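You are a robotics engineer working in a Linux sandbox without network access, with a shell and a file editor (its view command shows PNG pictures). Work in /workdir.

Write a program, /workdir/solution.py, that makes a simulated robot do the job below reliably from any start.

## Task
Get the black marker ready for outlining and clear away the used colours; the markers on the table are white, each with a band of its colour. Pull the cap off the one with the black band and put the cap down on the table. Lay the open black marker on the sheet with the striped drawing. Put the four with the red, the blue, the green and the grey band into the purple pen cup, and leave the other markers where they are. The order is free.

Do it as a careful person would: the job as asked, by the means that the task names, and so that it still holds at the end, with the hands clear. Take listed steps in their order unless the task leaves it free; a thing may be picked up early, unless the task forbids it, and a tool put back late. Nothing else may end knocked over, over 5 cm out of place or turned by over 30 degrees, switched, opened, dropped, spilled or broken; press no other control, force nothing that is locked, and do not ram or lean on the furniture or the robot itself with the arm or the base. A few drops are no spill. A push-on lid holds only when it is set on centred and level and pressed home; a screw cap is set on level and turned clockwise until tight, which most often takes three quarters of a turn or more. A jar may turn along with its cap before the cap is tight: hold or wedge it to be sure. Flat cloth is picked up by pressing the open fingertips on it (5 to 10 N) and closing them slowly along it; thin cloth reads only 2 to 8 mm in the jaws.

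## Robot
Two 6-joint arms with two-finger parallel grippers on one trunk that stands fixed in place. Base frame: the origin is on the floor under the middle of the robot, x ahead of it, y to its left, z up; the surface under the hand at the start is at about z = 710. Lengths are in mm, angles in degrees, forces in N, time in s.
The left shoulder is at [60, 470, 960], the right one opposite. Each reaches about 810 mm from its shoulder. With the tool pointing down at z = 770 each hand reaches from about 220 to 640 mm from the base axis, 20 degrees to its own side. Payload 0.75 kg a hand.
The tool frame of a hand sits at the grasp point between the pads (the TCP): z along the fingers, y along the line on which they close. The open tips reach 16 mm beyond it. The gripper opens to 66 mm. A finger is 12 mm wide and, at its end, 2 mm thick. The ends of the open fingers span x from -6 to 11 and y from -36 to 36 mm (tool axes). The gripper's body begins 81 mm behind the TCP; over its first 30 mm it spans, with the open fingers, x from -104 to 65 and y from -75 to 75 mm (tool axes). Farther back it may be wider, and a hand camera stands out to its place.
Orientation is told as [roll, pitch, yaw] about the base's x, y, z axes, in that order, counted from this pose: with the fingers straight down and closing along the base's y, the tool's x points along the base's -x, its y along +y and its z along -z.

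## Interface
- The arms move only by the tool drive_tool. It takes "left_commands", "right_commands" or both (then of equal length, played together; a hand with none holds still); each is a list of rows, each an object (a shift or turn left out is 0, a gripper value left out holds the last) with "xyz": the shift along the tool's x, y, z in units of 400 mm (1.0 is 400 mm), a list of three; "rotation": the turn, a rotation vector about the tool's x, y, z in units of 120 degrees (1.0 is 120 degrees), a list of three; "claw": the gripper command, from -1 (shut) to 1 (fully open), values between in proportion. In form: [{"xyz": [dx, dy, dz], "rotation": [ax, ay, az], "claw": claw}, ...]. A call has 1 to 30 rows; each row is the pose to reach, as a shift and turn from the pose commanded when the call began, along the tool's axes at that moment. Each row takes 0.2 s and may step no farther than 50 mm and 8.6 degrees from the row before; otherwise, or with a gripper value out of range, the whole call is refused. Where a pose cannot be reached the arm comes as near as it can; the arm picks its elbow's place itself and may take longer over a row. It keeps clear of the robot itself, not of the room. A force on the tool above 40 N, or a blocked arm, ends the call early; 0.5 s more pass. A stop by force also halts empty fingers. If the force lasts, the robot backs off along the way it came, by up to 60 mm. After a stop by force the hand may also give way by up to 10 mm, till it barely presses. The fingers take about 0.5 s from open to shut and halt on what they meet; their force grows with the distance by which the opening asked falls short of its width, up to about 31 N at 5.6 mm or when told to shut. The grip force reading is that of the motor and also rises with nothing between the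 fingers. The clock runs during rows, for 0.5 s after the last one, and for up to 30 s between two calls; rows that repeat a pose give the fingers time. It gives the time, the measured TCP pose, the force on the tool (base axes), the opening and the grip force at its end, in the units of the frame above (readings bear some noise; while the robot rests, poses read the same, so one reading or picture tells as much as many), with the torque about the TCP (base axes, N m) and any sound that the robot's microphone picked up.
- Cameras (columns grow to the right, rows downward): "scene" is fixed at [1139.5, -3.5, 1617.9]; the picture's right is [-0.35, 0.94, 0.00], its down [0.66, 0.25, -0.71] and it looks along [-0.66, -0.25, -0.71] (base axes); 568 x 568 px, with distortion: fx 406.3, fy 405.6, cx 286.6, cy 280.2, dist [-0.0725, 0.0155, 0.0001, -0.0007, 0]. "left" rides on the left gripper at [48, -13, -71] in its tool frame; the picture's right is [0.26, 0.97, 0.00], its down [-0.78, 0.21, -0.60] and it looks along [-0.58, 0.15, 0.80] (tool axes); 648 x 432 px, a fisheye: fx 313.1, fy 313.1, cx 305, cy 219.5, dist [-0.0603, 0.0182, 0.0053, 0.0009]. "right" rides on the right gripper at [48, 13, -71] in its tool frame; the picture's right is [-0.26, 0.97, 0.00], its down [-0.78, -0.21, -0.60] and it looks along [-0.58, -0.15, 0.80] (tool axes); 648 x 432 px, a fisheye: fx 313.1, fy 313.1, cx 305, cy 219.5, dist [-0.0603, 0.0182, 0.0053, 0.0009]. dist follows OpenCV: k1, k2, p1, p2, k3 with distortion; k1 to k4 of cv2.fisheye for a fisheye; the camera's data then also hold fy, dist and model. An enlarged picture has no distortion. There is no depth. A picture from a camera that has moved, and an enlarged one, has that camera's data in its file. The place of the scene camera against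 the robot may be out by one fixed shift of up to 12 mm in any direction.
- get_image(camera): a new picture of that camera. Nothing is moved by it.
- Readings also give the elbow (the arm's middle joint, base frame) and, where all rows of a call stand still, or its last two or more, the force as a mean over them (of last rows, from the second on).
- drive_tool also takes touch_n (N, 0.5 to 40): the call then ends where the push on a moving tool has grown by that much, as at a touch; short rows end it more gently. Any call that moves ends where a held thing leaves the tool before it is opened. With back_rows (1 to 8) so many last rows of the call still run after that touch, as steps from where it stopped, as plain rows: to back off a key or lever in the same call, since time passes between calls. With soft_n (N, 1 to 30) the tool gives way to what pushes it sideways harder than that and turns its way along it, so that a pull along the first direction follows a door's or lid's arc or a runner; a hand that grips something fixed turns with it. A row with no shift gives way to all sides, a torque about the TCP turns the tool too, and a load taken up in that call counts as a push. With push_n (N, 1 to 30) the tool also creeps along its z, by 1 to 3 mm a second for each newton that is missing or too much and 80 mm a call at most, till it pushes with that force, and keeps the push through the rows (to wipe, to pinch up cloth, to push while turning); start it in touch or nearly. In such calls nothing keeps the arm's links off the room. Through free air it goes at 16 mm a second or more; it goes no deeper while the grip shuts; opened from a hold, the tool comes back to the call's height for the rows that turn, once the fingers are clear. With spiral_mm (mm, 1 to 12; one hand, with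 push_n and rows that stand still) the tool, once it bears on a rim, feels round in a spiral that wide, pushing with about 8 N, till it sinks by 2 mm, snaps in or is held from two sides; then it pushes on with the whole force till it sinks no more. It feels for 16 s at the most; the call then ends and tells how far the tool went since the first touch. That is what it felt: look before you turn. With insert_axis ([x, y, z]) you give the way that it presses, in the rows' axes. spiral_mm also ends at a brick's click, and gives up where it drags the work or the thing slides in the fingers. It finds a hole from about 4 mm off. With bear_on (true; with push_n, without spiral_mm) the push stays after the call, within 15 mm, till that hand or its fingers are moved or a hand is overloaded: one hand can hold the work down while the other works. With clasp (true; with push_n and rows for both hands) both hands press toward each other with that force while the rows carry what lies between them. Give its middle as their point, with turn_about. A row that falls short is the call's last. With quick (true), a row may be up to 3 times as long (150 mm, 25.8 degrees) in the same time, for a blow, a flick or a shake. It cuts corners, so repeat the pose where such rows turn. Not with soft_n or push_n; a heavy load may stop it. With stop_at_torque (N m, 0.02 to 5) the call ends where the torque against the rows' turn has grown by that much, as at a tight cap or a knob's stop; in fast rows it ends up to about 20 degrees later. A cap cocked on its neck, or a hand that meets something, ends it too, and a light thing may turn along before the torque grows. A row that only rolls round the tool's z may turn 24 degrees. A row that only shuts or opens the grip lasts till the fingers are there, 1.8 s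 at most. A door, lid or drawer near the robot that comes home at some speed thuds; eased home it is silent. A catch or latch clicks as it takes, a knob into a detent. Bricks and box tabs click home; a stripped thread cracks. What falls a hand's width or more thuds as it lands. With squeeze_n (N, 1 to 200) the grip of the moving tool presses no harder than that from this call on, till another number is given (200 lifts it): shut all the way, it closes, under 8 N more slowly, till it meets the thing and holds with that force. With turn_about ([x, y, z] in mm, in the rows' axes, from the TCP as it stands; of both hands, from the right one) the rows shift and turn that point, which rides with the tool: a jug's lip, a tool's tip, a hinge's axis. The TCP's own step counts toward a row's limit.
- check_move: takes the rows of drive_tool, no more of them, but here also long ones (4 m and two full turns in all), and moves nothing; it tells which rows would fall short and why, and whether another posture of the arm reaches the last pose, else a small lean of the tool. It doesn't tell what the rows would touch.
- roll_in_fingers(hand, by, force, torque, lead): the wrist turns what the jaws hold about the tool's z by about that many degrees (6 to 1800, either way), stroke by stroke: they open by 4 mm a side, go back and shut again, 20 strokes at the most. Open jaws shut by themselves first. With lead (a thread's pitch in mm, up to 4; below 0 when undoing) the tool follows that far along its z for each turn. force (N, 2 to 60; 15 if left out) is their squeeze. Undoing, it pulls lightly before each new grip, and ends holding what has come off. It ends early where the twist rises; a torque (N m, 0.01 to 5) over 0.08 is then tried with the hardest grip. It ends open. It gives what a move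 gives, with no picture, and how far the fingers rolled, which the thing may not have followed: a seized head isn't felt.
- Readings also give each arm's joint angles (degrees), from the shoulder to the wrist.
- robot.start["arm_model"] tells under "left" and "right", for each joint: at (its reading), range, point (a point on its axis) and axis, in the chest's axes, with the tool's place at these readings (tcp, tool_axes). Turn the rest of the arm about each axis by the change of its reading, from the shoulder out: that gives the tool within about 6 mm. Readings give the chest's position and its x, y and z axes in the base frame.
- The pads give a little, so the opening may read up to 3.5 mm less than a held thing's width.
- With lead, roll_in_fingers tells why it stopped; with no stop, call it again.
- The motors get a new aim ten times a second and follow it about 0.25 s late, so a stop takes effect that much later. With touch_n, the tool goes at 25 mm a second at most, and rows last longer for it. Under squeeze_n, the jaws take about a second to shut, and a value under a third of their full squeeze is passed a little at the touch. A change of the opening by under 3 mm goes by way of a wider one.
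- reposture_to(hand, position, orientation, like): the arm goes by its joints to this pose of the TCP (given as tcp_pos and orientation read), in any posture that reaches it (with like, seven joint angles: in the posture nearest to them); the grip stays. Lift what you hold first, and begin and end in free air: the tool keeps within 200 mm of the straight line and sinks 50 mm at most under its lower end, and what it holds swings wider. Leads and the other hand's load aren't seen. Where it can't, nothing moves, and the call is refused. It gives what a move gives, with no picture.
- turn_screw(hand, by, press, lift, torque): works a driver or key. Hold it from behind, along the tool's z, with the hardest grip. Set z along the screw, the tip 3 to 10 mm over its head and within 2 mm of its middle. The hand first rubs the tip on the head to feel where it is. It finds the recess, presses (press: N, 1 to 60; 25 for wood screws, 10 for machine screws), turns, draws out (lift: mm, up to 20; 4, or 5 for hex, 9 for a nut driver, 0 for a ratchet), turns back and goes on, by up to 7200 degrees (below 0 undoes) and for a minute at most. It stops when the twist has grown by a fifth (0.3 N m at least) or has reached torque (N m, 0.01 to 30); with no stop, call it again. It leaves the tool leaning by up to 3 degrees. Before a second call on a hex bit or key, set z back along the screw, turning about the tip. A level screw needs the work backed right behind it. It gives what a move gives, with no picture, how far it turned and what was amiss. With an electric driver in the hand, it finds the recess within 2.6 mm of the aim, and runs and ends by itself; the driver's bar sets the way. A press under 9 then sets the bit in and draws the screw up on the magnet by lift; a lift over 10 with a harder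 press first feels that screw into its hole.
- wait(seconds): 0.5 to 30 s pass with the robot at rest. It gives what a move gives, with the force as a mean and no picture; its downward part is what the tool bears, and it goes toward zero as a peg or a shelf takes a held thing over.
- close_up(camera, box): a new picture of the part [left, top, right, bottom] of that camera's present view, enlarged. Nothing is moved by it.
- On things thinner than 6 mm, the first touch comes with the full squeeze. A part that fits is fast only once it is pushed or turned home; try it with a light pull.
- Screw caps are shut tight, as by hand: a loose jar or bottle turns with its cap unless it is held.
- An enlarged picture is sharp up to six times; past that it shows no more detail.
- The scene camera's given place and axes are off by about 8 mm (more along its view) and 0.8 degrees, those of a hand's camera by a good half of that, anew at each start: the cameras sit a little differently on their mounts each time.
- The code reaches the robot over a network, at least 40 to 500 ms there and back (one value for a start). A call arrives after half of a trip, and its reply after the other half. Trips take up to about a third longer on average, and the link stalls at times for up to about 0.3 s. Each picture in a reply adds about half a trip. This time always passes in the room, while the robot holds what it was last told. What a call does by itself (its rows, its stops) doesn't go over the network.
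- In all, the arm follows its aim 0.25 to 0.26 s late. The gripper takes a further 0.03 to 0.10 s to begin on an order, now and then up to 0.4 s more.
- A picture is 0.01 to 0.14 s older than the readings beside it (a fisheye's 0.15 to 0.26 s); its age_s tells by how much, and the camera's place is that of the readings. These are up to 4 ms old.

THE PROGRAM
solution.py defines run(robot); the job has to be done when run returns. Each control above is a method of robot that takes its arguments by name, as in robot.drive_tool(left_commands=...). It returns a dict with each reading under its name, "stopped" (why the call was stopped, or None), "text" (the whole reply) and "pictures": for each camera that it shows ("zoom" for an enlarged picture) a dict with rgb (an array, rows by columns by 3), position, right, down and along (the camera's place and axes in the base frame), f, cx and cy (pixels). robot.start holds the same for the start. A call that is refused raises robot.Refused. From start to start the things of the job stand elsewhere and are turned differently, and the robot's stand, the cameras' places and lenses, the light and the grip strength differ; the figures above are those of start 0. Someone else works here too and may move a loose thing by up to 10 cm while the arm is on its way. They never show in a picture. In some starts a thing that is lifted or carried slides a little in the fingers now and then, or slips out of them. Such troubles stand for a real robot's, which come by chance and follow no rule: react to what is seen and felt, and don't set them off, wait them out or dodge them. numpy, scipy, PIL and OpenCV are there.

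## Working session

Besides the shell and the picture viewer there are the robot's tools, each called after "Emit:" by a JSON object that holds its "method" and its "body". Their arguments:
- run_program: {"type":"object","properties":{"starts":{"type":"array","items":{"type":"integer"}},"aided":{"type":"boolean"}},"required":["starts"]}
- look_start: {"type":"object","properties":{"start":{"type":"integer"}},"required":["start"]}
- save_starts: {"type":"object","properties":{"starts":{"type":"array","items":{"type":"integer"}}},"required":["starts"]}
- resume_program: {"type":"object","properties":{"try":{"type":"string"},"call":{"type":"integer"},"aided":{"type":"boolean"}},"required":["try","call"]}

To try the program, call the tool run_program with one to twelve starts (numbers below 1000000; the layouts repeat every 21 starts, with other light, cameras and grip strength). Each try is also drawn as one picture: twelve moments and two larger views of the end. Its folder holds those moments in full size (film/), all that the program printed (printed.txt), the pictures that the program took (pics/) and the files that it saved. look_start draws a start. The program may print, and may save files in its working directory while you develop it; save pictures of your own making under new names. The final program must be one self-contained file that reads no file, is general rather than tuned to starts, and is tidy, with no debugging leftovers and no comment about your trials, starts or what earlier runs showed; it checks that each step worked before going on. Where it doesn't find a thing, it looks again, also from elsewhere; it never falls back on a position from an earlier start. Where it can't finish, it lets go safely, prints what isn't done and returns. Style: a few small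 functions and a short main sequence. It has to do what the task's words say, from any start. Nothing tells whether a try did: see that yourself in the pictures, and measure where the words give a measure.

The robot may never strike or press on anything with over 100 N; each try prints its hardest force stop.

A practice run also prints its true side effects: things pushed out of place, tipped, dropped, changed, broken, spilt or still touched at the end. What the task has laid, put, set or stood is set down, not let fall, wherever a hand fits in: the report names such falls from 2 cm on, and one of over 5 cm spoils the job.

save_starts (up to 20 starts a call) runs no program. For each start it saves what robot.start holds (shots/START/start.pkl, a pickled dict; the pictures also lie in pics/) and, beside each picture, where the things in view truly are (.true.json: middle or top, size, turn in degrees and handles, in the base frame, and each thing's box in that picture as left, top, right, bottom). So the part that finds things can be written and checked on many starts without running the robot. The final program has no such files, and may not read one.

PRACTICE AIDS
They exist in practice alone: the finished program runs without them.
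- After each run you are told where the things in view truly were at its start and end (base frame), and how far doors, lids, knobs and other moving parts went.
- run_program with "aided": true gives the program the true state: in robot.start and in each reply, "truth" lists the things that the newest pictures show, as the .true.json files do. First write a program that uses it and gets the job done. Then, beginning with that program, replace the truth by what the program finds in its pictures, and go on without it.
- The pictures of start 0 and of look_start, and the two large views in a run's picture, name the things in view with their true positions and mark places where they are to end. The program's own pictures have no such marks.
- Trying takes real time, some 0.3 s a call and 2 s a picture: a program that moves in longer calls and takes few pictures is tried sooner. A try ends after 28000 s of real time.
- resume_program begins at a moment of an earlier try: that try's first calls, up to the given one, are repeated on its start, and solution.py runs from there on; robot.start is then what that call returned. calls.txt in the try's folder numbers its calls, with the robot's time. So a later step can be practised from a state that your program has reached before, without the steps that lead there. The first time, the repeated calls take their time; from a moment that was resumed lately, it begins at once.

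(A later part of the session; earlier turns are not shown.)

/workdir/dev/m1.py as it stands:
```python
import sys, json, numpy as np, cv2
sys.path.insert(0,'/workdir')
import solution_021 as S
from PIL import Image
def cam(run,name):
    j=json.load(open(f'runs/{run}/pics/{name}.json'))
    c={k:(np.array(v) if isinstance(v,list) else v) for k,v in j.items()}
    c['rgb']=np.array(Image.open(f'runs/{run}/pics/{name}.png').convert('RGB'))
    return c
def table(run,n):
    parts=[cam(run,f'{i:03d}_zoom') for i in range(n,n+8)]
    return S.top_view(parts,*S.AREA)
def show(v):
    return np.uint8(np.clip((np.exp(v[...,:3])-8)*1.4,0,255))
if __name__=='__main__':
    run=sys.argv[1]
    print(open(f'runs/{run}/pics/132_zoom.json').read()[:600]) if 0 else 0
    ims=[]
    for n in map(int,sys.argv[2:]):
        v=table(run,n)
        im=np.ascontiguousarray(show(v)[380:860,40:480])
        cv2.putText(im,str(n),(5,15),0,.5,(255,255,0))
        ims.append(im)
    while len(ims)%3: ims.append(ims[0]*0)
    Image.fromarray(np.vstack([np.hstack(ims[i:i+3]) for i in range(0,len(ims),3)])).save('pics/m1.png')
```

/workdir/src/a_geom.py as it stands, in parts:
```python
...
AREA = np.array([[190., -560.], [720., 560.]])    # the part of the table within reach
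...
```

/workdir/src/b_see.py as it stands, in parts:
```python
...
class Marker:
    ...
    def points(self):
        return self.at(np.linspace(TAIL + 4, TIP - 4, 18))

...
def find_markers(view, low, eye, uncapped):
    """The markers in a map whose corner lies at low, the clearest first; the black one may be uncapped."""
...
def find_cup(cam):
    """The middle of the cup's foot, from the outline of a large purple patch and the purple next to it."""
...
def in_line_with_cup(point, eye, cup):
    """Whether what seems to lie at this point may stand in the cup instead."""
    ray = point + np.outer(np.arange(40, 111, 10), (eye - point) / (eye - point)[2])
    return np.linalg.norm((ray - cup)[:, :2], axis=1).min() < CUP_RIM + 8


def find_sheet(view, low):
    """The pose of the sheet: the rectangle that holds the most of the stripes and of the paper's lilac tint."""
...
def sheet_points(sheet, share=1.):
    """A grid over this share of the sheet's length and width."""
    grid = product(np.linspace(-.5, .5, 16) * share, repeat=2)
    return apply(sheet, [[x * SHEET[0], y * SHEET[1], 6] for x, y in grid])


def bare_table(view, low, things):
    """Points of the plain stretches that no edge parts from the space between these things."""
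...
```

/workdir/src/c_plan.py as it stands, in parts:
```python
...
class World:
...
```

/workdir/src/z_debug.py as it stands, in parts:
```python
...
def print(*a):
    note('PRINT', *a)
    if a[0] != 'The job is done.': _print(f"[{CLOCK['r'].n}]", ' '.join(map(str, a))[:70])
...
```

View /workdir/pics/m1.png

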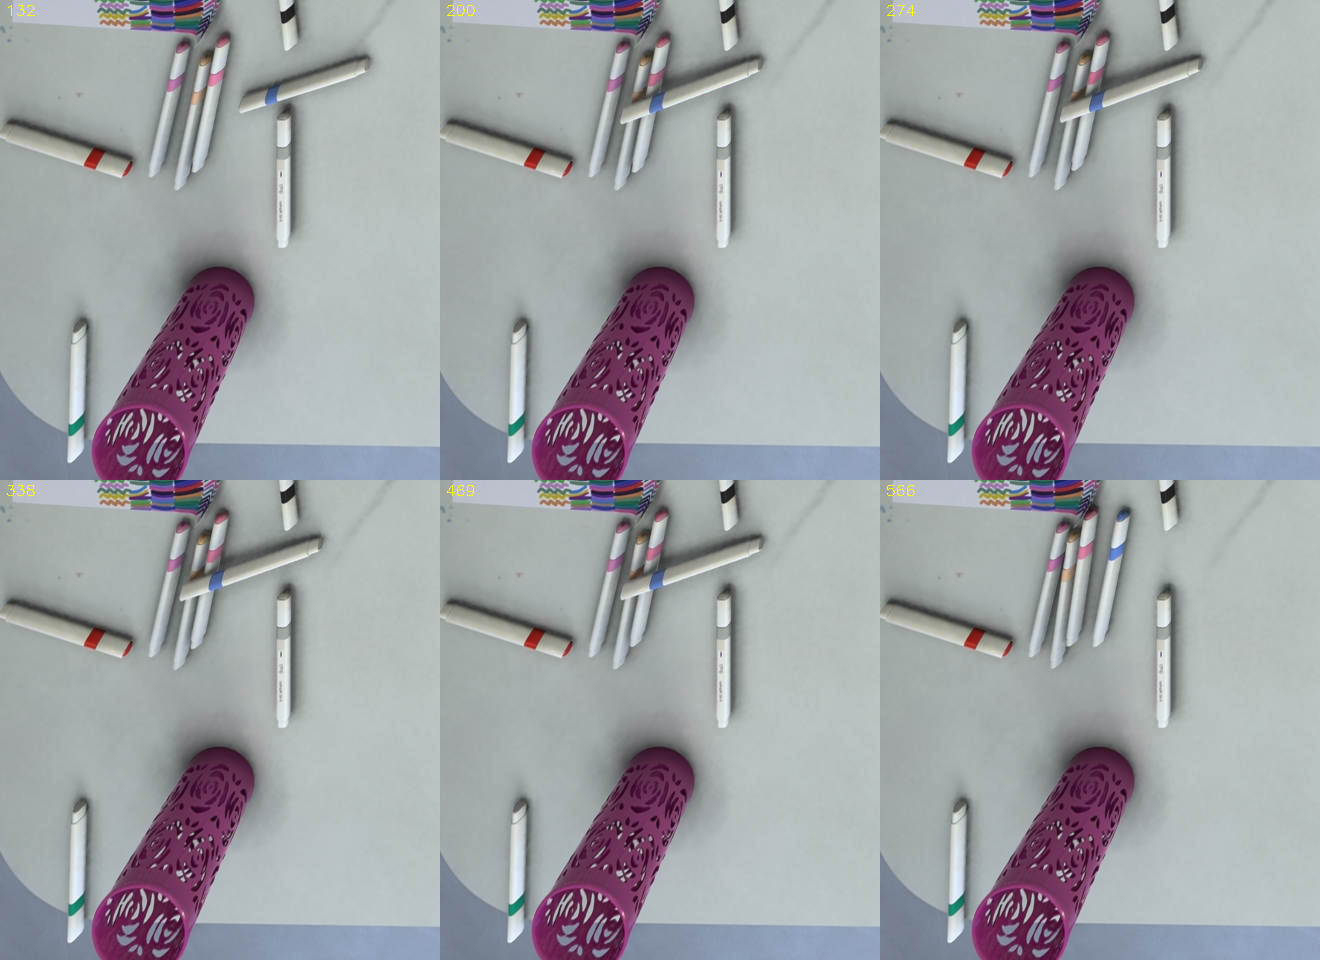

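View /workdir/pics/m2.png

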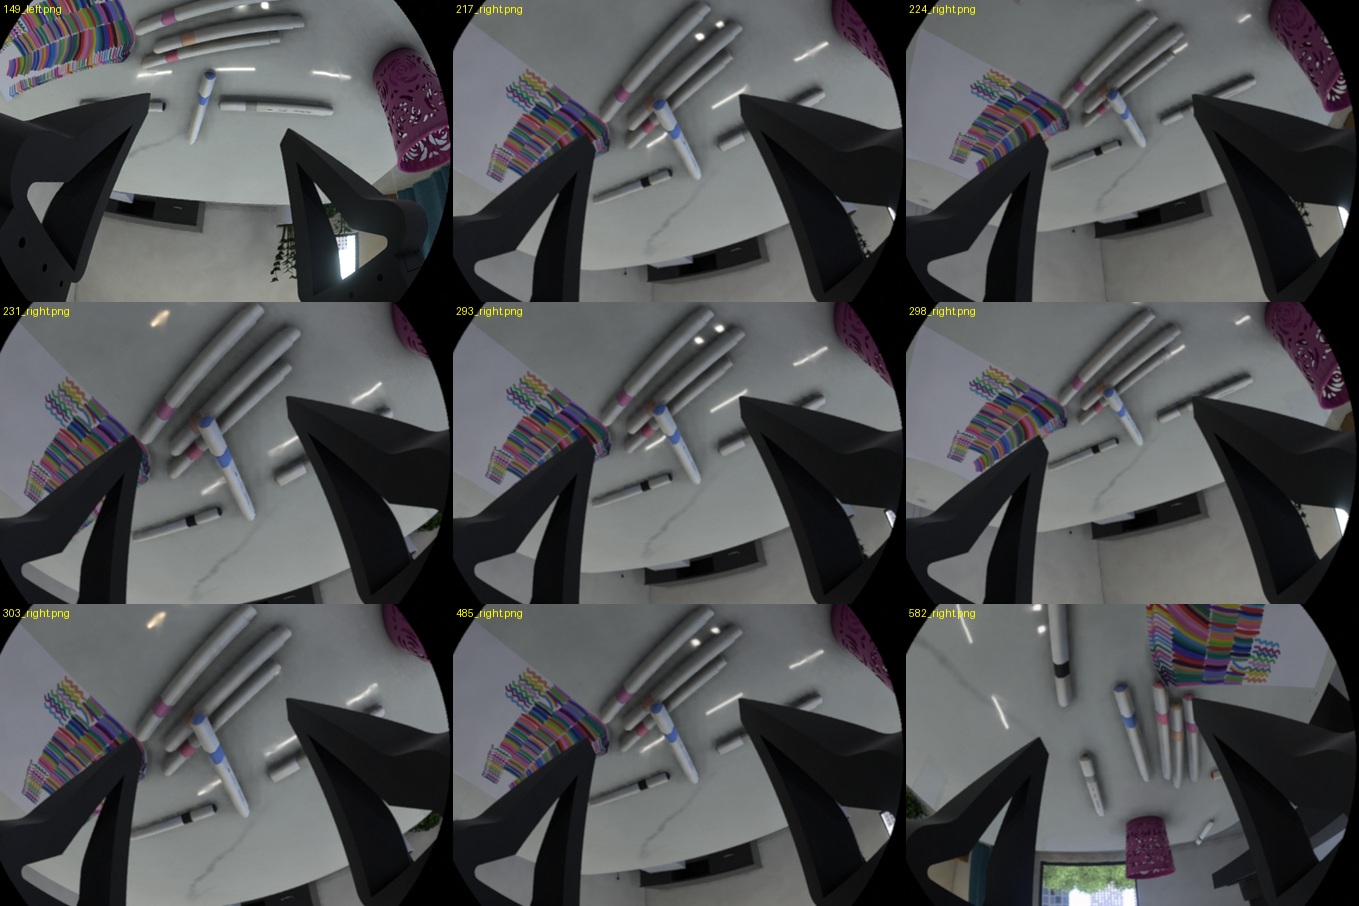

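Emit:
{"method": "run_program", "body": {"starts": [121,122,123,124,125,126,128,130,131,132,133,134]}}

```text
start 121: the program ran to its end; ended at 1200 s after 858 calls; force stops 0; side effects: none; picture: runs/022_start121/film.png
truly, at the start (base frame, mm): black marker middle [517.0, -187.0, 716.0], turned -88.0 degrees; white table top [440.0, -305.0, 710.0], turned -90.0 degrees; striped drawing middle [352.0, -277.0, 711.0], its own corners [[240.0, -134.0, 710.0], [255.0, -429.0, 719.0], [463.0, -417.0, 726.0], [438.0, -131.0, 730.0]], 100% lying open; red marker middle [296.0, -11.0, 716.0], turned -177.0 degrees; pen cup middle [278.0, 83.0, 759.0], turned -21.0 degrees; grey marker middle [518.0, 16.0, 716.0], turned 79.0 degrees; cornflower blue marker middle [540.0, -80.0, 716.0], turned -26.0 degrees; emerald green marker middle [308.0, 234.0, 716.0], turned -44.0 degrees; red marker cap middle [348.0, 5.0, 716.0], turned -154.0 degrees; mauve marker middle [400.0, -51.0, 716.0], turned 86.0 degrees; peach marker middle [425.0, -39.0, 716.0], turned 101.0 degrees; rose pink marker middle [442.0, -57.0, 716.0], turned 103.0 degrees; emerald green marker cap middle [306.0, 288.0, 716.0], turned -22.0 degrees; peach marker cap middle [436.0, -92.0, 716.0], turned 103.0 degrees; mauve marker cap middle [413.0, -105.0, 716.0], turned 87.0 degrees; cornflower blue marker cap middle [488.0, -62.0, 716.0], turned -16.0 degrees
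truly, at the end (base frame, mm): black marker middle [356.0, -276.0, 716.0], turned -173.0 degrees; white table top [440.0, -305.0, 710.0], turned -90.0 degrees; striped drawing middle [352.0, -277.0, 711.0], its own corners [[240.0, -134.0, 710.0], [255.0, -429.0, 719.0], [463.0, -417.0, 726.0], [438.0, -131.0, 730.0]], 100% lying open; red marker middle [258.0, 67.0, 777.0], turned 95.0 degrees; pen cup middle [274.0, 83.0, 759.0], turned -19.0 degrees; grey marker middle [283.0, 71.0, 774.0], turned 36.0 degrees; cornflower blue marker middle [281.0, 95.0, 771.0], turned 168.0 degrees; emerald green marker middle [278.0, 83.0, 776.0], turned 69.0 degrees; cornflower blue marker cap middle [270.0, 121.0, 817.0], turned 168.0 degrees; emerald green marker cap middle [293.0, 81.0, 829.0], turned 69.0 degrees; grey marker cap middle [254.0, 73.0, 728.0], turned 36.0 degrees
truly, parts that move: table drawer slides from 0 (shut) to 300 (open) mm: 0 at the start, 0 to 0 on the way, 0 at the end
the marker slipped out of the left hand
the marker slipped out of the left hand
the marker slipped out of the right hand
The job is done.

start 122: the program ran to its end; ended at 835 s after 647 calls; force stops 0; side effects: none; picture: runs/022_start122/film.png
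truly, at the start (base frame, mm): black marker middle [517.0, -237.0, 716.0], turned -88.0 degrees; white table top [440.0, -355.0, 710.0], turned -90.0 degrees; striped drawing middle [352.0, -327.0, 711.0], its own corners [[240.0, -184.0, 710.0], [255.0, -479.0, 719.0], [463.0, -467.0, 726.0], [438.0, -181.0, 730.0]], 100% lying open; red marker middle [296.0, -61.0, 716.0], turned -177.0 degrees; pen cup middle [416.0, 118.0, 759.0], turned -54.0 degrees; grey marker middle [518.0, -34.0, 716.0], turned 79.0 degrees; cornflower blue marker middle [540.0, -130.0, 716.0], turned -26.0 degrees; emerald green marker middle [308.0, 184.0, 716.0], turned -44.0 degrees; red marker cap middle [348.0, -45.0, 716.0], turned -154.0 degrees; peach marker middle [425.0, -89.0, 716.0], turned 101.0 degrees; emerald green marker cap middle [306.0, 238.0, 716.0], turned -22.0 degrees; mauve marker middle [400.0, -101.0, 716.0], turned 86.0 degrees; mauve marker cap middle [413.0, -155.0, 716.0], turned 87.0 degrees; rose pink marker middle [442.0, -107.0, 716.0], turned 103.0 degrees; peach marker cap middle [436.0, -142.0, 716.0], turned 103.0 degrees; rose pink marker cap middle [453.0, -161.0, 716.0], turned 101.0 degrees
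truly, at the end (base frame, mm): black marker middle [355.0, -320.0, 716.0], turned -39.0 degrees; white table top [440.0, -355.0, 710.0], turned -90.0 degrees; striped drawing middle [352.0, -327.0, 711.0], its own corners [[240.0, -184.0, 710.0], [255.0, -479.0, 719.0], [463.0, -467.0, 726.0], [438.0, -181.0, 730.0]], 100% lying open; red marker middle [421.0, 116.0, 773.0], turned -140.0 degrees; pen cup middle [417.0, 118.0, 759.0], turned -54.0 degrees; grey marker middle [427.0, 130.0, 773.0], turned 40.0 degrees; cornflower blue marker middle [432.0, 112.0, 772.0], turned -137.0 degrees; emerald green marker middle [410.0, 120.0, 776.0], turned 170.0 degrees; emerald green marker cap middle [427.0, 120.0, 828.0], turned 170.0 degrees; grey marker cap middle [445.0, 145.0, 822.0], turned 40.0 degrees; red marker cap middle [440.0, 131.0, 822.0], turned -140.0 degrees; cornflower blue marker cap middle [452.0, 131.0, 819.0], turned -137.0 degrees
truly, parts that move: table drawer slides from 0 (shut) to 300 (open) mm: 0 at the start, 0 to 0 on the way, 0 at the end
The job is done.

start 123: the program ran to its end; ended at 845 s after 653 calls; force stops 0; side effects: none; picture: runs/022_start123/film.png
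truly, at the start (base frame, mm): black marker middle [517.0, -187.0, 716.0], turned -88.0 degrees; white table top [440.0, -305.0, 710.0], turned -90.0 degrees; striped drawing middle [352.0, -277.0, 711.0], its own corners [[240.0, -134.0, 710.0], [255.0, -429.0, 719.0], [463.0, -417.0, 726.0], [438.0, -131.0, 730.0]], 100% lying open; red marker middle [296.0, -11.0, 716.0], turned -177.0 degrees; pen cup middle [432.0, 113.0, 759.0], turned -152.0 degrees; grey marker middle [518.0, 16.0, 716.0], turned 79.0 degrees; cornflower blue marker middle [540.0, -80.0, 716.0], turned -26.0 degrees; emerald green marker middle [308.0, 234.0, 716.0], turned -44.0 degrees; mauve marker cap middle [413.0, -105.0, 716.0], turned 87.0 degrees; rose pink marker cap middle [453.0, -111.0, 716.0], turned 101.0 degrees; peach marker cap middle [436.0, -92.0, 716.0], turned 103.0 degrees; red marker cap middle [348.0, 5.0, 716.0], turned -154.0 degrees; mauve marker middle [400.0, -51.0, 716.0], turned 86.0 degrees; rose pink marker middle [442.0, -57.0, 716.0], turned 103.0 degrees; emerald green marker cap middle [306.0, 288.0, 716.0], turned -22.0 degrees; black marker cap middle [522.0, -133.0, 716.0], turned -101.0 degrees
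truly, at the end (base frame, mm): black marker middle [355.0, -271.0, 716.0], turned -3.0 degrees; white table top [440.0, -305.0, 710.0], turned -90.0 degrees; striped drawing middle [352.0, -277.0, 711.0], its own corners [[240.0, -134.0, 710.0], [255.0, -429.0, 719.0], [463.0, -417.0, 726.0], [438.0, -131.0, 730.0]], 100% lying open; red marker middle [444.0, 109.0, 771.0], turned -146.0 degrees; pen cup middle [437.0, 113.0, 759.0], turned -150.0 degrees; grey marker middle [452.0, 100.0, 772.0], turned 67.0 degrees; cornflower blue marker middle [449.0, 122.0, 774.0], turned -142.0 degrees; emerald green marker middle [435.0, 117.0, 774.0], turned 167.0 degrees; black marker cap middle [306.0, 166.0, 716.0], turned -85.0 degrees; emerald green marker cap middle [457.0, 117.0, 824.0], turned 167.0 degrees; cornflower blue marker cap middle [468.0, 136.0, 823.0], turned -142.0 degrees; red marker cap middle [470.0, 120.0, 818.0], turned -146.0 degrees; grey marker cap middle [476.0, 110.0, 820.0], turned 67.0 degrees
truly, parts that move: table drawer slides from 0 (shut) to 300 (open) mm: 0 at the start, 0 to 0 on the way, 0 at the end
The job is done.

start 124: the program ran to its end; ended at 1087 s after 729 calls; force stops 0; side effects: none; picture: runs/022_start124/film.png
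truly, at the start (base frame, mm): black marker middle [517.0, -187.0, 716.0], turned -88.0 degrees; white table top [440.0, -305.0, 710.0], turned -90.0 degrees; striped drawing middle [352.0, -277.0, 711.0], its own corners [[240.0, -134.0, 710.0], [255.0, -429.0, 719.0], [463.0, -417.0, 726.0], [438.0, -131.0, 730.0]], 100% lying open; red marker middle [296.0, -11.0, 716.0], turned -177.0 degrees; pen cup middle [305.0, 87.0, 759.0], turned 1.0 degrees; grey marker middle [518.0, 16.0, 716.0], turned 79.0 degrees; cornflower blue marker middle [540.0, -80.0, 716.0], turned -26.0 degrees; emerald green marker middle [308.0, 234.0, 716.0], turned -44.0 degrees; red marker cap middle [348.0, 5.0, 716.0], turned -154.0 degrees; peach marker middle [425.0, -39.0, 716.0], turned 101.0 degrees; mauve marker middle [400.0, -51.0, 716.0], turned 86.0 degrees; rose pink marker middle [442.0, -57.0, 716.0], turned 103.0 degrees; emerald green marker cap middle [306.0, 288.0, 716.0], turned -22.0 degrees; peach marker cap middle [436.0, -92.0, 716.0], turned 103.0 degrees; mauve marker cap middle [413.0, -105.0, 716.0], turned 87.0 degrees; cornflower blue marker cap middle [488.0, -62.0, 716.0], turned -16.0 degrees
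truly, at the end (base frame, mm): black marker middle [354.0, -270.0, 716.0], turned 2.0 degrees; white table top [440.0, -305.0, 710.0], turned -90.0 degrees; striped drawing middle [352.0, -277.0, 711.0], its own corners [[240.0, -134.0, 710.0], [255.0, -429.0, 719.0], [463.0, -417.0, 726.0], [438.0, -131.0, 730.0]], 100% lying open; red marker middle [295.0, 86.0, 775.0], turned 132.0 degrees; pen cup middle [306.0, 96.0, 759.0], turned 6.0 degrees; grey marker middle [315.0, 82.0, 775.0], turned 13.0 degrees; cornflower blue marker middle [314.0, 111.0, 772.0], turned -80.0 degrees; emerald green marker middle [307.0, 93.0, 777.0], turned 102.0 degrees; cornflower blue marker cap middle [298.0, 133.0, 819.0], turned -79.0 degrees; emerald green marker cap middle [307.0, 77.0, 829.0], turned 102.0 degrees; red marker cap middle [294.0, 114.0, 729.0], turned 132.0 degrees; grey marker cap middle [287.0, 84.0, 728.0], turned 13.0 degrees
truly, parts that move: table drawer slides from 0 (shut) to 300 (open) mm: 0 at the start, 0 to 0 on the way, 0 at the end
The job is done.

start 125: the program ran to its end; ended at 1156 s after 680 calls; force stops 0; side effects: none; picture: runs/022_start125/film.png
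truly, at the start (base frame, mm): black marker middle [517.0, -187.0, 716.0], turned -88.0 degrees; white table top [440.0, -305.0, 710.0], turned -90.0 degrees; striped drawing middle [352.0, -277.0, 711.0], its own corners [[240.0, -134.0, 710.0], [255.0, -429.0, 719.0], [463.0, -417.0, 726.0], [438.0, -131.0, 730.0]], 100% lying open; red marker middle [296.0, -11.0, 716.0], turned -177.0 degrees; pen cup middle [423.0, 125.0, 759.0], turned 79.0 degrees; grey marker middle [518.0, 16.0, 716.0], turned 79.0 degrees; cornflower blue marker middle [540.0, -80.0, 716.0], turned -26.0 degrees; emerald green marker middle [308.0, 234.0, 716.0], turned -44.0 degrees; mauve marker cap middle [413.0, -105.0, 716.0], turned 87.0 degrees; mauve marker middle [400.0, -51.0, 716.0], turned 86.0 degrees; peach marker cap middle [436.0, -92.0, 716.0], turned 103.0 degrees; rose pink marker cap middle [453.0, -111.0, 716.0], turned 101.0 degrees; red marker cap middle [348.0, 5.0, 716.0], turned -154.0 degrees; peach marker middle [425.0, -39.0, 716.0], turned 101.0 degrees; rose pink marker middle [442.0, -57.0, 716.0], turned 103.0 degrees; cornflower blue marker cap middle [488.0, -62.0, 716.0], turned -16.0 degrees
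truly, at the end (base frame, mm): black marker middle [358.0, -276.0, 716.0], turned -173.0 degrees; white table top [440.0, -305.0, 710.0], turned -90.0 degrees; striped drawing middle [352.0, -277.0, 711.0], its own corners [[240.0, -134.0, 710.0], [255.0, -429.0, 719.0], [463.0, -417.0, 726.0], [438.0, -131.0, 730.0]], 100% lying open; red marker middle [427.0, 140.0, 775.0], turned 178.0 degrees; pen cup middle [424.0, 125.0, 759.0], turned 78.0 degrees; grey marker middle [435.0, 118.0, 771.0], turned -33.0 degrees; cornflower blue marker middle [439.0, 131.0, 774.0], turned -147.0 degrees; emerald green marker middle [425.0, 127.0, 773.0], turned 157.0 degrees; black marker cap middle [297.0, 190.0, 716.0], turned -102.0 degrees; red marker cap middle [447.0, 143.0, 826.0], turned 178.0 degrees; emerald green marker cap middle [450.0, 129.0, 822.0], turned 157.0 degrees; cornflower blue marker cap middle [459.0, 145.0, 823.0], turned -147.0 degrees; grey marker cap middle [462.0, 128.0, 817.0], turned -33.0 degrees
truly, parts that move: table drawer slides from 0 (shut) to 300 (open) mm: 0 at the start, 0 to 0 on the way, 0 at the end
The job is done.

start 126: the program ran to its end; ended at 847 s after 648 calls; force stops 0; side effects: none; picture: runs/022_start126/film.png
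truly, at the start (base frame, mm): black marker middle [517.0, -237.0, 716.0], turned -88.0 degrees; white table top [440.0, -355.0, 710.0], turned -90.0 degrees; striped drawing middle [352.0, -327.0, 711.0], its own corners [[240.0, -184.0, 710.0], [255.0, -479.0, 719.0], [463.0, -467.0, 726.0], [438.0, -181.0, 730.0]], 100% lying open; red marker middle [296.0, -61.0, 716.0], turned -177.0 degrees; pen cup middle [418.0, 108.0, 759.0], turned -1.0 degrees; grey marker middle [518.0, -34.0, 716.0], turned 79.0 degrees; cornflower blue marker middle [540.0, -130.0, 716.0], turned -26.0 degrees; emerald green marker middle [308.0, 184.0, 716.0], turned -44.0 degrees; red marker cap middle [348.0, -45.0, 716.0], turned -154.0 degrees; emerald green marker cap middle [306.0, 238.0, 716.0], turned -22.0 degrees; peach marker middle [425.0, -89.0, 716.0], turned 101.0 degrees; mauve marker middle [400.0, -101.0, 716.0], turned 86.0 degrees; mauve marker cap middle [413.0, -155.0, 716.0], turned 87.0 degrees; rose pink marker cap middle [453.0, -161.0, 716.0], turned 101.0 degrees; rose pink marker middle [442.0, -107.0, 716.0], turned 103.0 degrees; peach marker cap middle [436.0, -142.0, 716.0], turned 103.0 degrees
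truly, at the end (base frame, mm): black marker middle [358.0, -319.0, 716.0], turned -176.0 degrees; white table top [440.0, -355.0, 710.0], turned -90.0 degrees; striped drawing middle [352.0, -327.0, 711.0], its own corners [[240.0, -184.0, 710.0], [255.0, -479.0, 719.0], [463.0, -467.0, 726.0], [438.0, -181.0, 730.0]], 100% lying open; red marker middle [425.0, 102.0, 773.0], turned -153.0 degrees; pen cup middle [419.0, 108.0, 759.0], turned 0.0 degrees; grey marker middle [437.0, 95.0, 773.0], turned 56.0 degrees; cornflower blue marker middle [425.0, 124.0, 772.0], turned -168.0 degrees; emerald green marker middle [415.0, 110.0, 775.0], turned 166.0 degrees; emerald green marker cap middle [436.0, 112.0, 825.0], turned 166.0 degrees; cornflower blue marker cap middle [452.0, 127.0, 819.0], turned -168.0 degrees; red marker cap middle [448.0, 114.0, 821.0], turned -153.0 degrees; grey marker cap middle [459.0, 107.0, 822.0], turned 56.0 degrees
truly, parts that move: table drawer slides from 0 (shut) to 300 (open) mm: 0 at the start, 0 to 0 on the way, 0 at the end
The job is done.

start 128: the program ran to its end; ended at 859 s after 672 calls; force stops 0; side effects: black marker was let fall 5 cm into its place; picture: runs/022_start128/film.png
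truly, at the start (base frame, mm): black marker middle [567.0, -237.0, 716.0], turned -88.0 degrees; white table top [490.0, -355.0, 710.0], turned -90.0 degrees; striped drawing middle [402.0, -326.0, 711.0], its own corners [[290.0, -183.0, 710.0], [305.0, -479.0, 719.0], [513.0, -467.0, 726.0], [488.0, -181.0, 730.0]], 100% lying open; red marker middle [346.0, -61.0, 716.0], turned -177.0 degrees; pen cup middle [343.0, 47.0, 759.0], turned -77.0 degrees; grey marker middle [568.0, -34.0, 716.0], turned 79.0 degrees; cornflower blue marker middle [590.0, -130.0, 716.0], turned -26.0 degrees; emerald green marker middle [358.0, 184.0, 716.0], turned -44.0 degrees; red marker cap middle [398.0, -45.0, 716.0], turned -154.0 degrees; emerald green marker cap middle [356.0, 238.0, 716.0], turned -22.0 degrees; mauve marker cap middle [463.0, -154.0, 716.0], turned 87.0 degrees; mauve marker middle [450.0, -101.0, 716.0], turned 86.0 degrees; peach marker cap middle [486.0, -142.0, 716.0], turned 103.0 degrees; peach marker middle [475.0, -89.0, 716.0], turned 101.0 degrees; rose pink marker cap middle [503.0, -161.0, 716.0], turned 101.0 degrees; rose pink marker middle [492.0, -107.0, 716.0], turned 103.0 degrees
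truly, at the end (base frame, mm): black marker middle [421.0, -8.0, 715.0], turned 98.0 degrees; white table top [490.0, -355.0, 710.0], turned -90.0 degrees; striped drawing middle [402.0, -326.0, 711.0], its own corners [[290.0, -183.0, 710.0], [305.0, -479.0, 719.0], [513.0, -467.0, 726.0], [488.0, -181.0, 730.0]], 100% lying open; red marker middle [337.0, 65.0, 778.0], turned -78.0 degrees; pen cup middle [356.0, 50.0, 759.0], turned -69.0 degrees; grey marker middle [361.0, 65.0, 771.0], turned -42.0 degrees; cornflower blue marker middle [375.0, 48.0, 775.0], turned -176.0 degrees; emerald green marker middle [361.0, 49.0, 775.0], turned 149.0 degrees; grey marker cap middle [389.0, 70.0, 818.0], turned -42.0 degrees; emerald green marker cap middle [381.0, 49.0, 826.0], turned 149.0 degrees; cornflower blue marker cap middle [395.0, 50.0, 825.0], turned -176.0 degrees
truly, parts that move: table drawer slides from 0 (shut) to 300 (open) mm: 0 at the start, 0 to 0 on the way, 0 at the end
the marker slipped out of the right hand
the black marker lies out of reach
the black marker lies out of reach
Not done: uncap the black marker and lay it on the sheet

start 130: the program ran to its end; ended at 1106 s after 673 calls; force stops 0; side effects: none; picture: runs/022_start130/film.png
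truly, at the start (base frame, mm): black marker middle [517.0, -137.0, 716.0], turned -88.0 degrees; white table top [440.0, -255.0, 710.0], turned -90.0 degrees; striped drawing middle [352.0, -226.0, 711.0], its own corners [[240.0, -83.0, 710.0], [255.0, -379.0, 719.0], [463.0, -367.0, 726.0], [438.0, -81.0, 730.0]], 100% lying open; red marker middle [296.0, 39.0, 716.0], turned -177.0 degrees; pen cup middle [392.0, 176.0, 759.0], turned -114.0 degrees; grey marker middle [518.0, 66.0, 716.0], turned 79.0 degrees; cornflower blue marker middle [540.0, -30.0, 716.0], turned -26.0 degrees; emerald green marker middle [308.0, 284.0, 716.0], turned -44.0 degrees; mauve marker cap middle [413.0, -54.0, 716.0], turned 87.0 degrees; red marker cap middle [348.0, 55.0, 716.0], turned -154.0 degrees; peach marker cap middle [436.0, -42.0, 716.0], turned 103.0 degrees; rose pink marker cap middle [453.0, -61.0, 716.0], turned 101.0 degrees; mauve marker middle [400.0, -1.0, 716.0], turned 86.0 degrees; rose pink marker middle [442.0, -7.0, 716.0], turned 103.0 degrees; peach marker middle [425.0, 11.0, 716.0], turned 101.0 degrees; emerald green marker cap middle [306.0, 338.0, 716.0], turned -22.0 degrees
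truly, at the end (base frame, mm): black marker middle [358.0, -219.0, 716.0], turned -172.0 degrees; white table top [440.0, -255.0, 710.0], turned -90.0 degrees; striped drawing middle [352.0, -226.0, 711.0], its own corners [[240.0, -83.0, 710.0], [255.0, -379.0, 719.0], [463.0, -367.0, 726.0], [438.0, -81.0, 730.0]], 100% lying open; red marker middle [411.0, 173.0, 777.0], turned -121.0 degrees; pen cup middle [395.0, 176.0, 759.0], turned -114.0 degrees; grey marker middle [404.0, 160.0, 775.0], turned -40.0 degrees; cornflower blue marker middle [403.0, 187.0, 771.0], turned 178.0 degrees; emerald green marker middle [396.0, 177.0, 773.0], turned 180.0 degrees; emerald green marker cap middle [420.0, 176.0, 822.0], turned 180.0 degrees; black marker cap middle [292.0, 266.0, 716.0], turned -100.0 degrees; cornflower blue marker cap middle [431.0, 183.0, 818.0], turned 178.0 degrees; red marker cap middle [386.0, 176.0, 729.0], turned -121.0 degrees
truly, parts that move: table drawer slides from 0 (shut) to 300 (open) mm: 0 at the start, 0 to 0 on the way, 0 at the end
The job is done.

start 131: the program ran to its end; ended at 879 s after 665 calls; force stops 0; side effects: none; picture: runs/022_start131/film.png
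truly, at the start (base frame, mm): black marker middle [567.0, -237.0, 716.0], turned -88.0 degrees; white table top [490.0, -355.0, 710.0], turned -90.0 degrees; striped drawing middle [402.0, -327.0, 711.0], its own corners [[290.0, -184.0, 710.0], [305.0, -479.0, 719.0], [513.0, -467.0, 726.0], [488.0, -181.0, 730.0]], 100% lying open; red marker middle [346.0, -61.0, 716.0], turned -177.0 degrees; pen cup middle [441.0, 123.0, 759.0], turned 122.0 degrees; grey marker middle [568.0, -34.0, 716.0], turned 79.0 degrees; cornflower blue marker middle [590.0, -130.0, 716.0], turned -26.0 degrees; emerald green marker middle [358.0, 184.0, 716.0], turned -44.0 degrees; mauve marker cap middle [463.0, -155.0, 716.0], turned 87.0 degrees; red marker cap middle [398.0, -45.0, 716.0], turned -154.0 degrees; peach marker cap middle [486.0, -142.0, 716.0], turned 103.0 degrees; emerald green marker cap middle [356.0, 238.0, 716.0], turned -22.0 degrees; mauve marker middle [450.0, -101.0, 716.0], turned 86.0 degrees; rose pink marker cap middle [503.0, -161.0, 716.0], turned 101.0 degrees; rose pink marker middle [492.0, -107.0, 716.0], turned 103.0 degrees; peach marker middle [475.0, -89.0, 716.0], turned 101.0 degrees
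truly, at the end (base frame, mm): black marker middle [409.0, -319.0, 716.0], turned -175.0 degrees; white table top [490.0, -355.0, 710.0], turned -90.0 degrees; striped drawing middle [402.0, -327.0, 711.0], its own corners [[290.0, -184.0, 710.0], [305.0, -479.0, 719.0], [513.0, -467.0, 726.0], [488.0, -181.0, 730.0]], 100% lying open; red marker middle [455.0, 121.0, 774.0], turned -148.0 degrees; pen cup middle [443.0, 123.0, 759.0], turned 122.0 degrees; grey marker middle [460.0, 110.0, 773.0], turned 84.0 degrees; cornflower blue marker middle [446.0, 140.0, 772.0], turned -140.0 degrees; emerald green marker middle [442.0, 125.0, 774.0], turned 161.0 degrees; emerald green marker cap middle [466.0, 128.0, 823.0], turned 161.0 degrees; cornflower blue marker cap middle [473.0, 147.0, 819.0], turned -140.0 degrees; grey marker cap middle [481.0, 122.0, 822.0], turned 84.0 degrees
truly, parts that move: table drawer slides from 0 (shut) to 300 (open) mm: 0 at the start, 0 to 0 on the way, 0 at the end
The job is done.

start 132: the program ran to its end; ended at 1035 s after 738 calls; force stops 0; side effects: none; picture: runs/022_start132/film.png
truly, at the start (base frame, mm): black marker middle [517.0, -237.0, 716.0], turned -88.0 degrees; white table top [440.0, -355.0, 710.0], turned -90.0 degrees; striped drawing middle [352.0, -327.0, 711.0], its own corners [[240.0, -184.0, 710.0], [255.0, -479.0, 719.0], [463.0, -467.0, 726.0], [438.0, -181.0, 730.0]], 100% lying open; red marker middle [296.0, -61.0, 716.0], turned -177.0 degrees; pen cup middle [394.0, 103.0, 759.0], turned 179.0 degrees; grey marker middle [518.0, -34.0, 716.0], turned 79.0 degrees; cornflower blue marker middle [540.0, -130.0, 716.0], turned -26.0 degrees; emerald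 green marker middle [308.0, 184.0, 716.0], turned -44.0 degrees; red marker cap middle [348.0, -45.0, 716.0], turned -154.0 degrees; mauve marker cap middle [413.0, -155.0, 716.0], turned 87.0 degrees; peach marker cap middle [436.0, -142.0, 716.0], turned 103.0 degrees; rose pink marker cap middle [453.0, -161.0, 716.0], turned 101.0 degrees; mauve marker middle [400.0, -101.0, 716.0], turned 86.0 degrees; rose pink marker middle [442.0, -107.0, 716.0], turned 103.0 degrees; peach marker middle [425.0, -89.0, 716.0], turned 101.0 degrees; emerald green marker cap middle [306.0, 238.0, 716.0], turned -22.0 degrees
truly, at the end (base frame, mm): black marker middle [358.0, -323.0, 716.0], turned 176.0 degrees; white table top [440.0, -355.0, 710.0], turned -90.0 degrees; striped drawing middle [352.0, -327.0, 711.0], its own corners [[240.0, -184.0, 710.0], [255.0, -479.0, 719.0], [463.0, -467.0, 726.0], [438.0, -181.0, 730.0]], 100% lying open; red marker middle [405.0, 106.0, 775.0], turned 122.0 degrees; pen cup middle [391.0, 101.0, 759.0], turned 179.0 degrees; grey marker middle [404.0, 92.0, 771.0], turned 78.0 degrees; cornflower blue marker middle [395.0, 118.0, 772.0], turned -32.0 degrees; emerald green marker middle [391.0, 98.0, 773.0], turned 175.0 degrees; cornflower blue marker cap middle [421.0, 125.0, 819.0], turned -32.0 degrees; red marker cap middle [425.0, 115.0, 824.0], turned 122.0 degrees; emerald green marker cap middle [416.0, 99.0, 822.0], turned 175.0 degrees; grey marker cap middle [429.0, 104.0, 818.0], turned 78.0 degrees
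truly, parts that move: table drawer slides from 0 (shut) to 300 (open) mm: 0 at the start, 0 to 0 on the way, 0 at the end
the marker slipped out of the right hand
The job is done.

start 133: the program ran to its end; ended at 1032 s after 701 calls; force stops 0; side effects: none; picture: runs/022_start133/film.png
truly, at the start (base frame, mm): black marker middle [517.0, -137.0, 716.0], turned -88.0 degrees; white table top [440.0, -255.0, 710.0], turned -90.0 degrees; striped drawing middle [352.0, -226.0, 711.0], its own corners [[240.0, -83.0, 710.0], [255.0, -379.0, 719.0], [463.0, -367.0, 726.0], [438.0, -81.0, 730.0]], 100% lying open; red marker middle [296.0, 39.0, 716.0], turned -177.0 degrees; pen cup middle [400.0, 180.0, 759.0], turned -94.0 degrees; grey marker middle [518.0, 66.0, 716.0], turned 79.0 degrees; cornflower blue marker middle [540.0, -30.0, 716.0], turned -26.0 degrees; emerald green marker middle [308.0, 284.0, 716.0], turned -44.0 degrees; mauve marker cap middle [413.0, -54.0, 716.0], turned 87.0 degrees; peach marker cap middle [436.0, -42.0, 716.0], turned 103.0 degrees; rose pink marker cap middle [453.0, -61.0, 716.0], turned 101.0 degrees; mauve marker middle [400.0, -1.0, 716.0], turned 86.0 degrees; rose pink marker middle [442.0, -7.0, 716.0], turned 103.0 degrees; peach marker middle [425.0, 11.0, 716.0], turned 101.0 degrees; red marker cap middle [348.0, 55.0, 716.0], turned -154.0 degrees; black marker cap middle [522.0, -82.0, 716.0], turned -101.0 degrees
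truly, at the end (base frame, mm): black marker middle [356.0, -223.0, 716.0], turned -7.0 degrees; white table top [440.0, -255.0, 710.0], turned -90.0 degrees; striped drawing middle [352.0, -226.0, 711.0], its own corners [[240.0, -83.0, 710.0], [255.0, -379.0, 719.0], [463.0, -367.0, 726.0], [438.0, -81.0, 730.0]], 100% lying open; red marker middle [408.0, 187.0, 775.0], turned 156.0 degrees; pen cup middle [402.0, 180.0, 759.0], turned -94.0 degrees; grey marker middle [413.0, 167.0, 775.0], turned 50.0 degrees; cornflower blue marker middle [419.0, 179.0, 774.0], turned -175.0 degrees; emerald green marker middle [400.0, 176.0, 776.0], turned -169.0 degrees; emerald green marker cap middle [418.0, 173.0, 827.0], turned -169.0 degrees; red marker cap middle [428.0, 179.0, 825.0], turned 156.0 degrees; cornflower blue marker cap middle [442.0, 181.0, 823.0], turned -175.0 degrees; black marker cap middle [304.0, 266.0, 716.0], turned -100.0 degrees
truly, parts that move: table drawer slides from 0 (shut) to 300 (open) mm: 0 at the start, 0 to 0 on the way, 0 at the end
the marker slipped out of the right hand
The job is done.

start 134: the program ran to its end; ended at 927 s after 663 calls; force stops 0; side effects: none; picture: runs/022_start134/film.png
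truly, at the start (base frame, mm): black marker middle [517.0, -187.0, 716.0], turned -88.0 degrees; white table top [440.0, -305.0, 710.0], turned -90.0 degrees; striped drawing middle [352.0, -277.0, 711.0], its own corners [[240.0, -134.0, 710.0], [255.0, -429.0, 719.0], [463.0, -417.0, 726.0], [438.0, -131.0, 730.0]], 100% lying open; red marker middle [296.0, -11.0, 716.0], turned -177.0 degrees; pen cup middle [433.0, 143.0, 759.0], turned -21.0 degrees; grey marker middle [518.0, 16.0, 716.0], turned 79.0 degrees; cornflower blue marker middle [540.0, -80.0, 716.0], turned -26.0 degrees; emerald green marker middle [308.0, 234.0, 716.0], turned -44.0 degrees; red marker cap middle [348.0, 5.0, 716.0], turned -154.0 degrees; mauve marker middle [400.0, -51.0, 716.0], turned 86.0 degrees; peach marker middle [425.0, -39.0, 716.0], turned 101.0 degrees; rose pink marker middle [442.0, -57.0, 716.0], turned 103.0 degrees; emerald green marker cap middle [306.0, 288.0, 716.0], turned -22.0 degrees; peach marker cap middle [436.0, -92.0, 716.0], turned 103.0 degrees; mauve marker cap middle [413.0, -105.0, 716.0], turned 87.0 degrees; cornflower blue marker cap middle [488.0, -62.0, 716.0], turned -16.0 degrees
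truly, at the end (base frame, mm): black marker middle [358.0, -267.0, 716.0], turned -176.0 degrees; white table top [440.0, -305.0, 710.0], turned -90.0 degrees; striped drawing middle [352.0, -277.0, 711.0], its own corners [[240.0, -134.0, 710.0], [255.0, -429.0, 719.0], [463.0, -417.0, 726.0], [438.0, -131.0, 730.0]], 100% lying open; red marker middle [442.0, 155.0, 774.0], turned 179.0 degrees; pen cup middle [435.0, 145.0, 759.0], turned -22.0 degrees; grey marker middle [446.0, 137.0, 770.0], turned 74.0 degrees; cornflower blue marker middle [444.0, 166.0, 774.0], turned -150.0 degrees; emerald green marker middle [434.0, 144.0, 774.0], turned 175.0 degrees; emerald green marker cap middle [458.0, 144.0, 823.0], turned 175.0 degrees; cornflower blue marker cap middle [467.0, 166.0, 824.0], turned -150.0 degrees; red marker cap middle [465.0, 154.0, 823.0], turned 179.0 degrees; black marker cap middle [300.0, 67.0, 716.0], turned -82.0 degrees; grey marker cap middle [473.0, 146.0, 816.0], turned 74.0 degrees
truly, parts that move: table drawer slides from 0 (shut) to 300 (open) mm: 0 at the start, 0 to 0 on the way, 0 at the end
The job is done.
```

```bash
cd /workdir; cmp solution.py solution_021.py && echo same; ls runs/022_start128/pics | grep png | sed 's/.png//' | sort -n | tail -70 | tr '\n' ' '; cat > dev/calls.py <<'E'
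import sys
L=[l.split() for l in open(f'runs/{sys.argv[1]}/calls.txt')]
prev=None;n=0;t0=0;k0=0
out=[]
for l in L[int(sys.argv[2]):]+[['','','','end']]:
    name=l[3]
    if name!=prev:
        if prev: out.append(f'{k0}:{prev[:1]}{n}@{float(t0):.0f}')
        prev=name;n=0;t0=l[1];k0=l[0]
    n+=1
print(' '.join(out))
E
python3 dev/calls.py 022_start128 480
```

```text
same
448_scene 449_zoom 471_scene 472_zoom 510_scene 511_zoom 512_zoom 513_zoom 514_zoom 515_zoom 516_zoom 517_zoom 518_zoom 519_scene 520_zoom 521_scene 522_zoom 523_zoom 524_zoom 525_zoom 526_zoom 527_zoom 528_zoom 529_zoom 530_scene 531_zoom 539_right 543_scene 544_zoom 568_scene 569_zoom 593_scene 594_zoom 595_zoom 596_zoom 597_zoom 598_zoom 599_zoom 600_zoom 601_zoom 602_scene 603_zoom 612_left 623_right 628_scene 629_zoom 654_scene 655_zoom 689_scene 690_zoom 691_zoom 692_zoom 693_zoom 694_zoom 695_zoom 696_zoom 697_zoom 698_scene 699_zoom 700_scene 701_zoom 702_zoom 703_zoom 704_zoom 705_zoom 706_zoom 707_zoom 708_zoom 709_scene 710_zoom 481:c3@595 484:g1@598 485:c1@598 486:g1@604 487:c8@604 495:g1@608 496:c1@608 497:d5@636 502:w1@648 503:g1@648 504:d3@651 507:g1@656 508:c1@656 509:d23@657 532:g1@679 533:c1@679 534:d23@680 557:g1@708 558:c8@708 566:g1@712 567:c1@712 568:d7@721 575:w1@735 576:g1@735 577:d8@741 585:w1@759 586:g1@759 587:d4@762 591:g1@767 592:c1@767 593:d24@768 617:g1@795 618:c1@796 619:d32@796 651:g1@845 652:c8@845 660:g1@849 661:c1@849 662:g1@856 663:c8@856 671:g1@859 672:c1@859
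```

View /workdir/runs/022_start128/film.png

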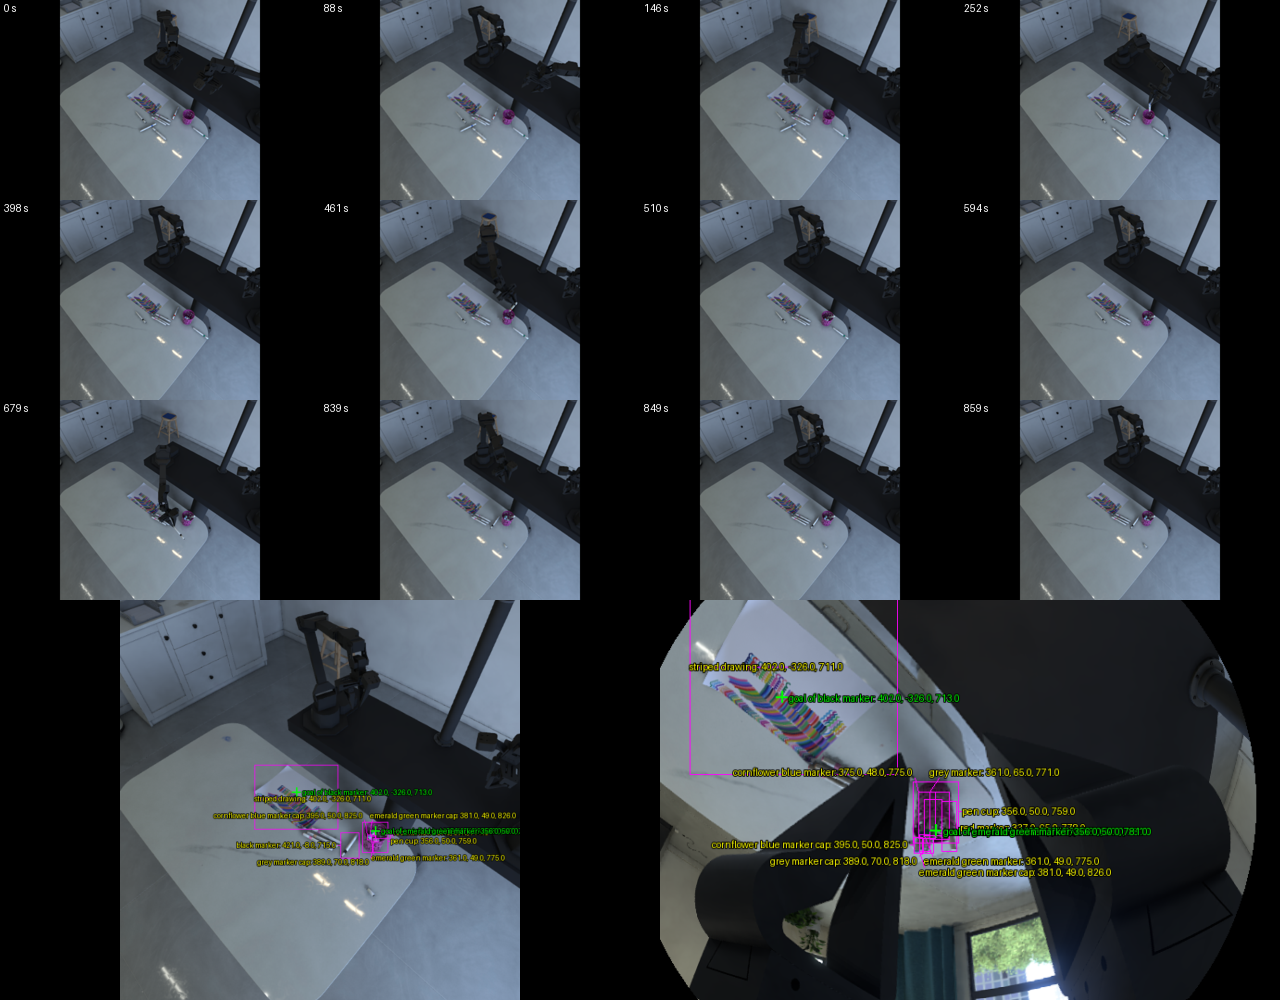

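```bash
cd /workdir; python3 dev/m1.py 022_start128 522 594 690; cat > dev/m3.py <<'E'
from m1 import *
import time
def world(run,n,capped):
    v=table(run,n); c=cam(run,f'{n+9:03d}_zoom'); eye=cam(run,f'{n-1:03d}_scene')['position']
    w=S.World([]); w.cup=S.find_cup(c); w.sheet=S.find_sheet(v,S.AREA[0])
    w.markers=[m for m in S.find_markers(v,S.AREA[0],eye,not capped) if not S.in_line_with_cup(m.band,eye,w.cup)]
    things=np.vstack([w.cup,*(m.points() for m in w.markers),S.sheet_points(w.sheet,.8)])
    w.table=np.r_[things[:,:2],S.bare_table(v,S.AREA[0],things[:,:2])]
    return w
if __name__=='__main__':
    np.set_printoptions(suppress=True,precision=1)
    for n in (594,690):
        w=world('022_start128',n,n<600)
        print(w.cup,[(m.colour,m.band[:2],np.degrees(np.arctan2(m.way[1],m.way[0])).round()) for m in w.markers])
E
python3 dev/m3.py
```

```text
[377.2  67.9 710. ] [('black', array([510.5, 114.5]), np.float64(80.0)), (None, array([ 476.4, -116.1]), np.float64(-76.0)), (None, array([ 517.6, -121.9]), np.float64(-78.0)), (None, array([ 500.7, -103.1]), np.float64(-78.0))]
[377.2  67.9 710. ] [('black', array([472.1,  13.1]), np.float64(10.0)), (None, array([ 476.4, -116.1]), np.float64(-76.0)), (None, array([ 517.5, -121.9]), np.float64(-78.0)), (None, array([ 499.7, -115.2]), np.float64(-75.0))]
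```

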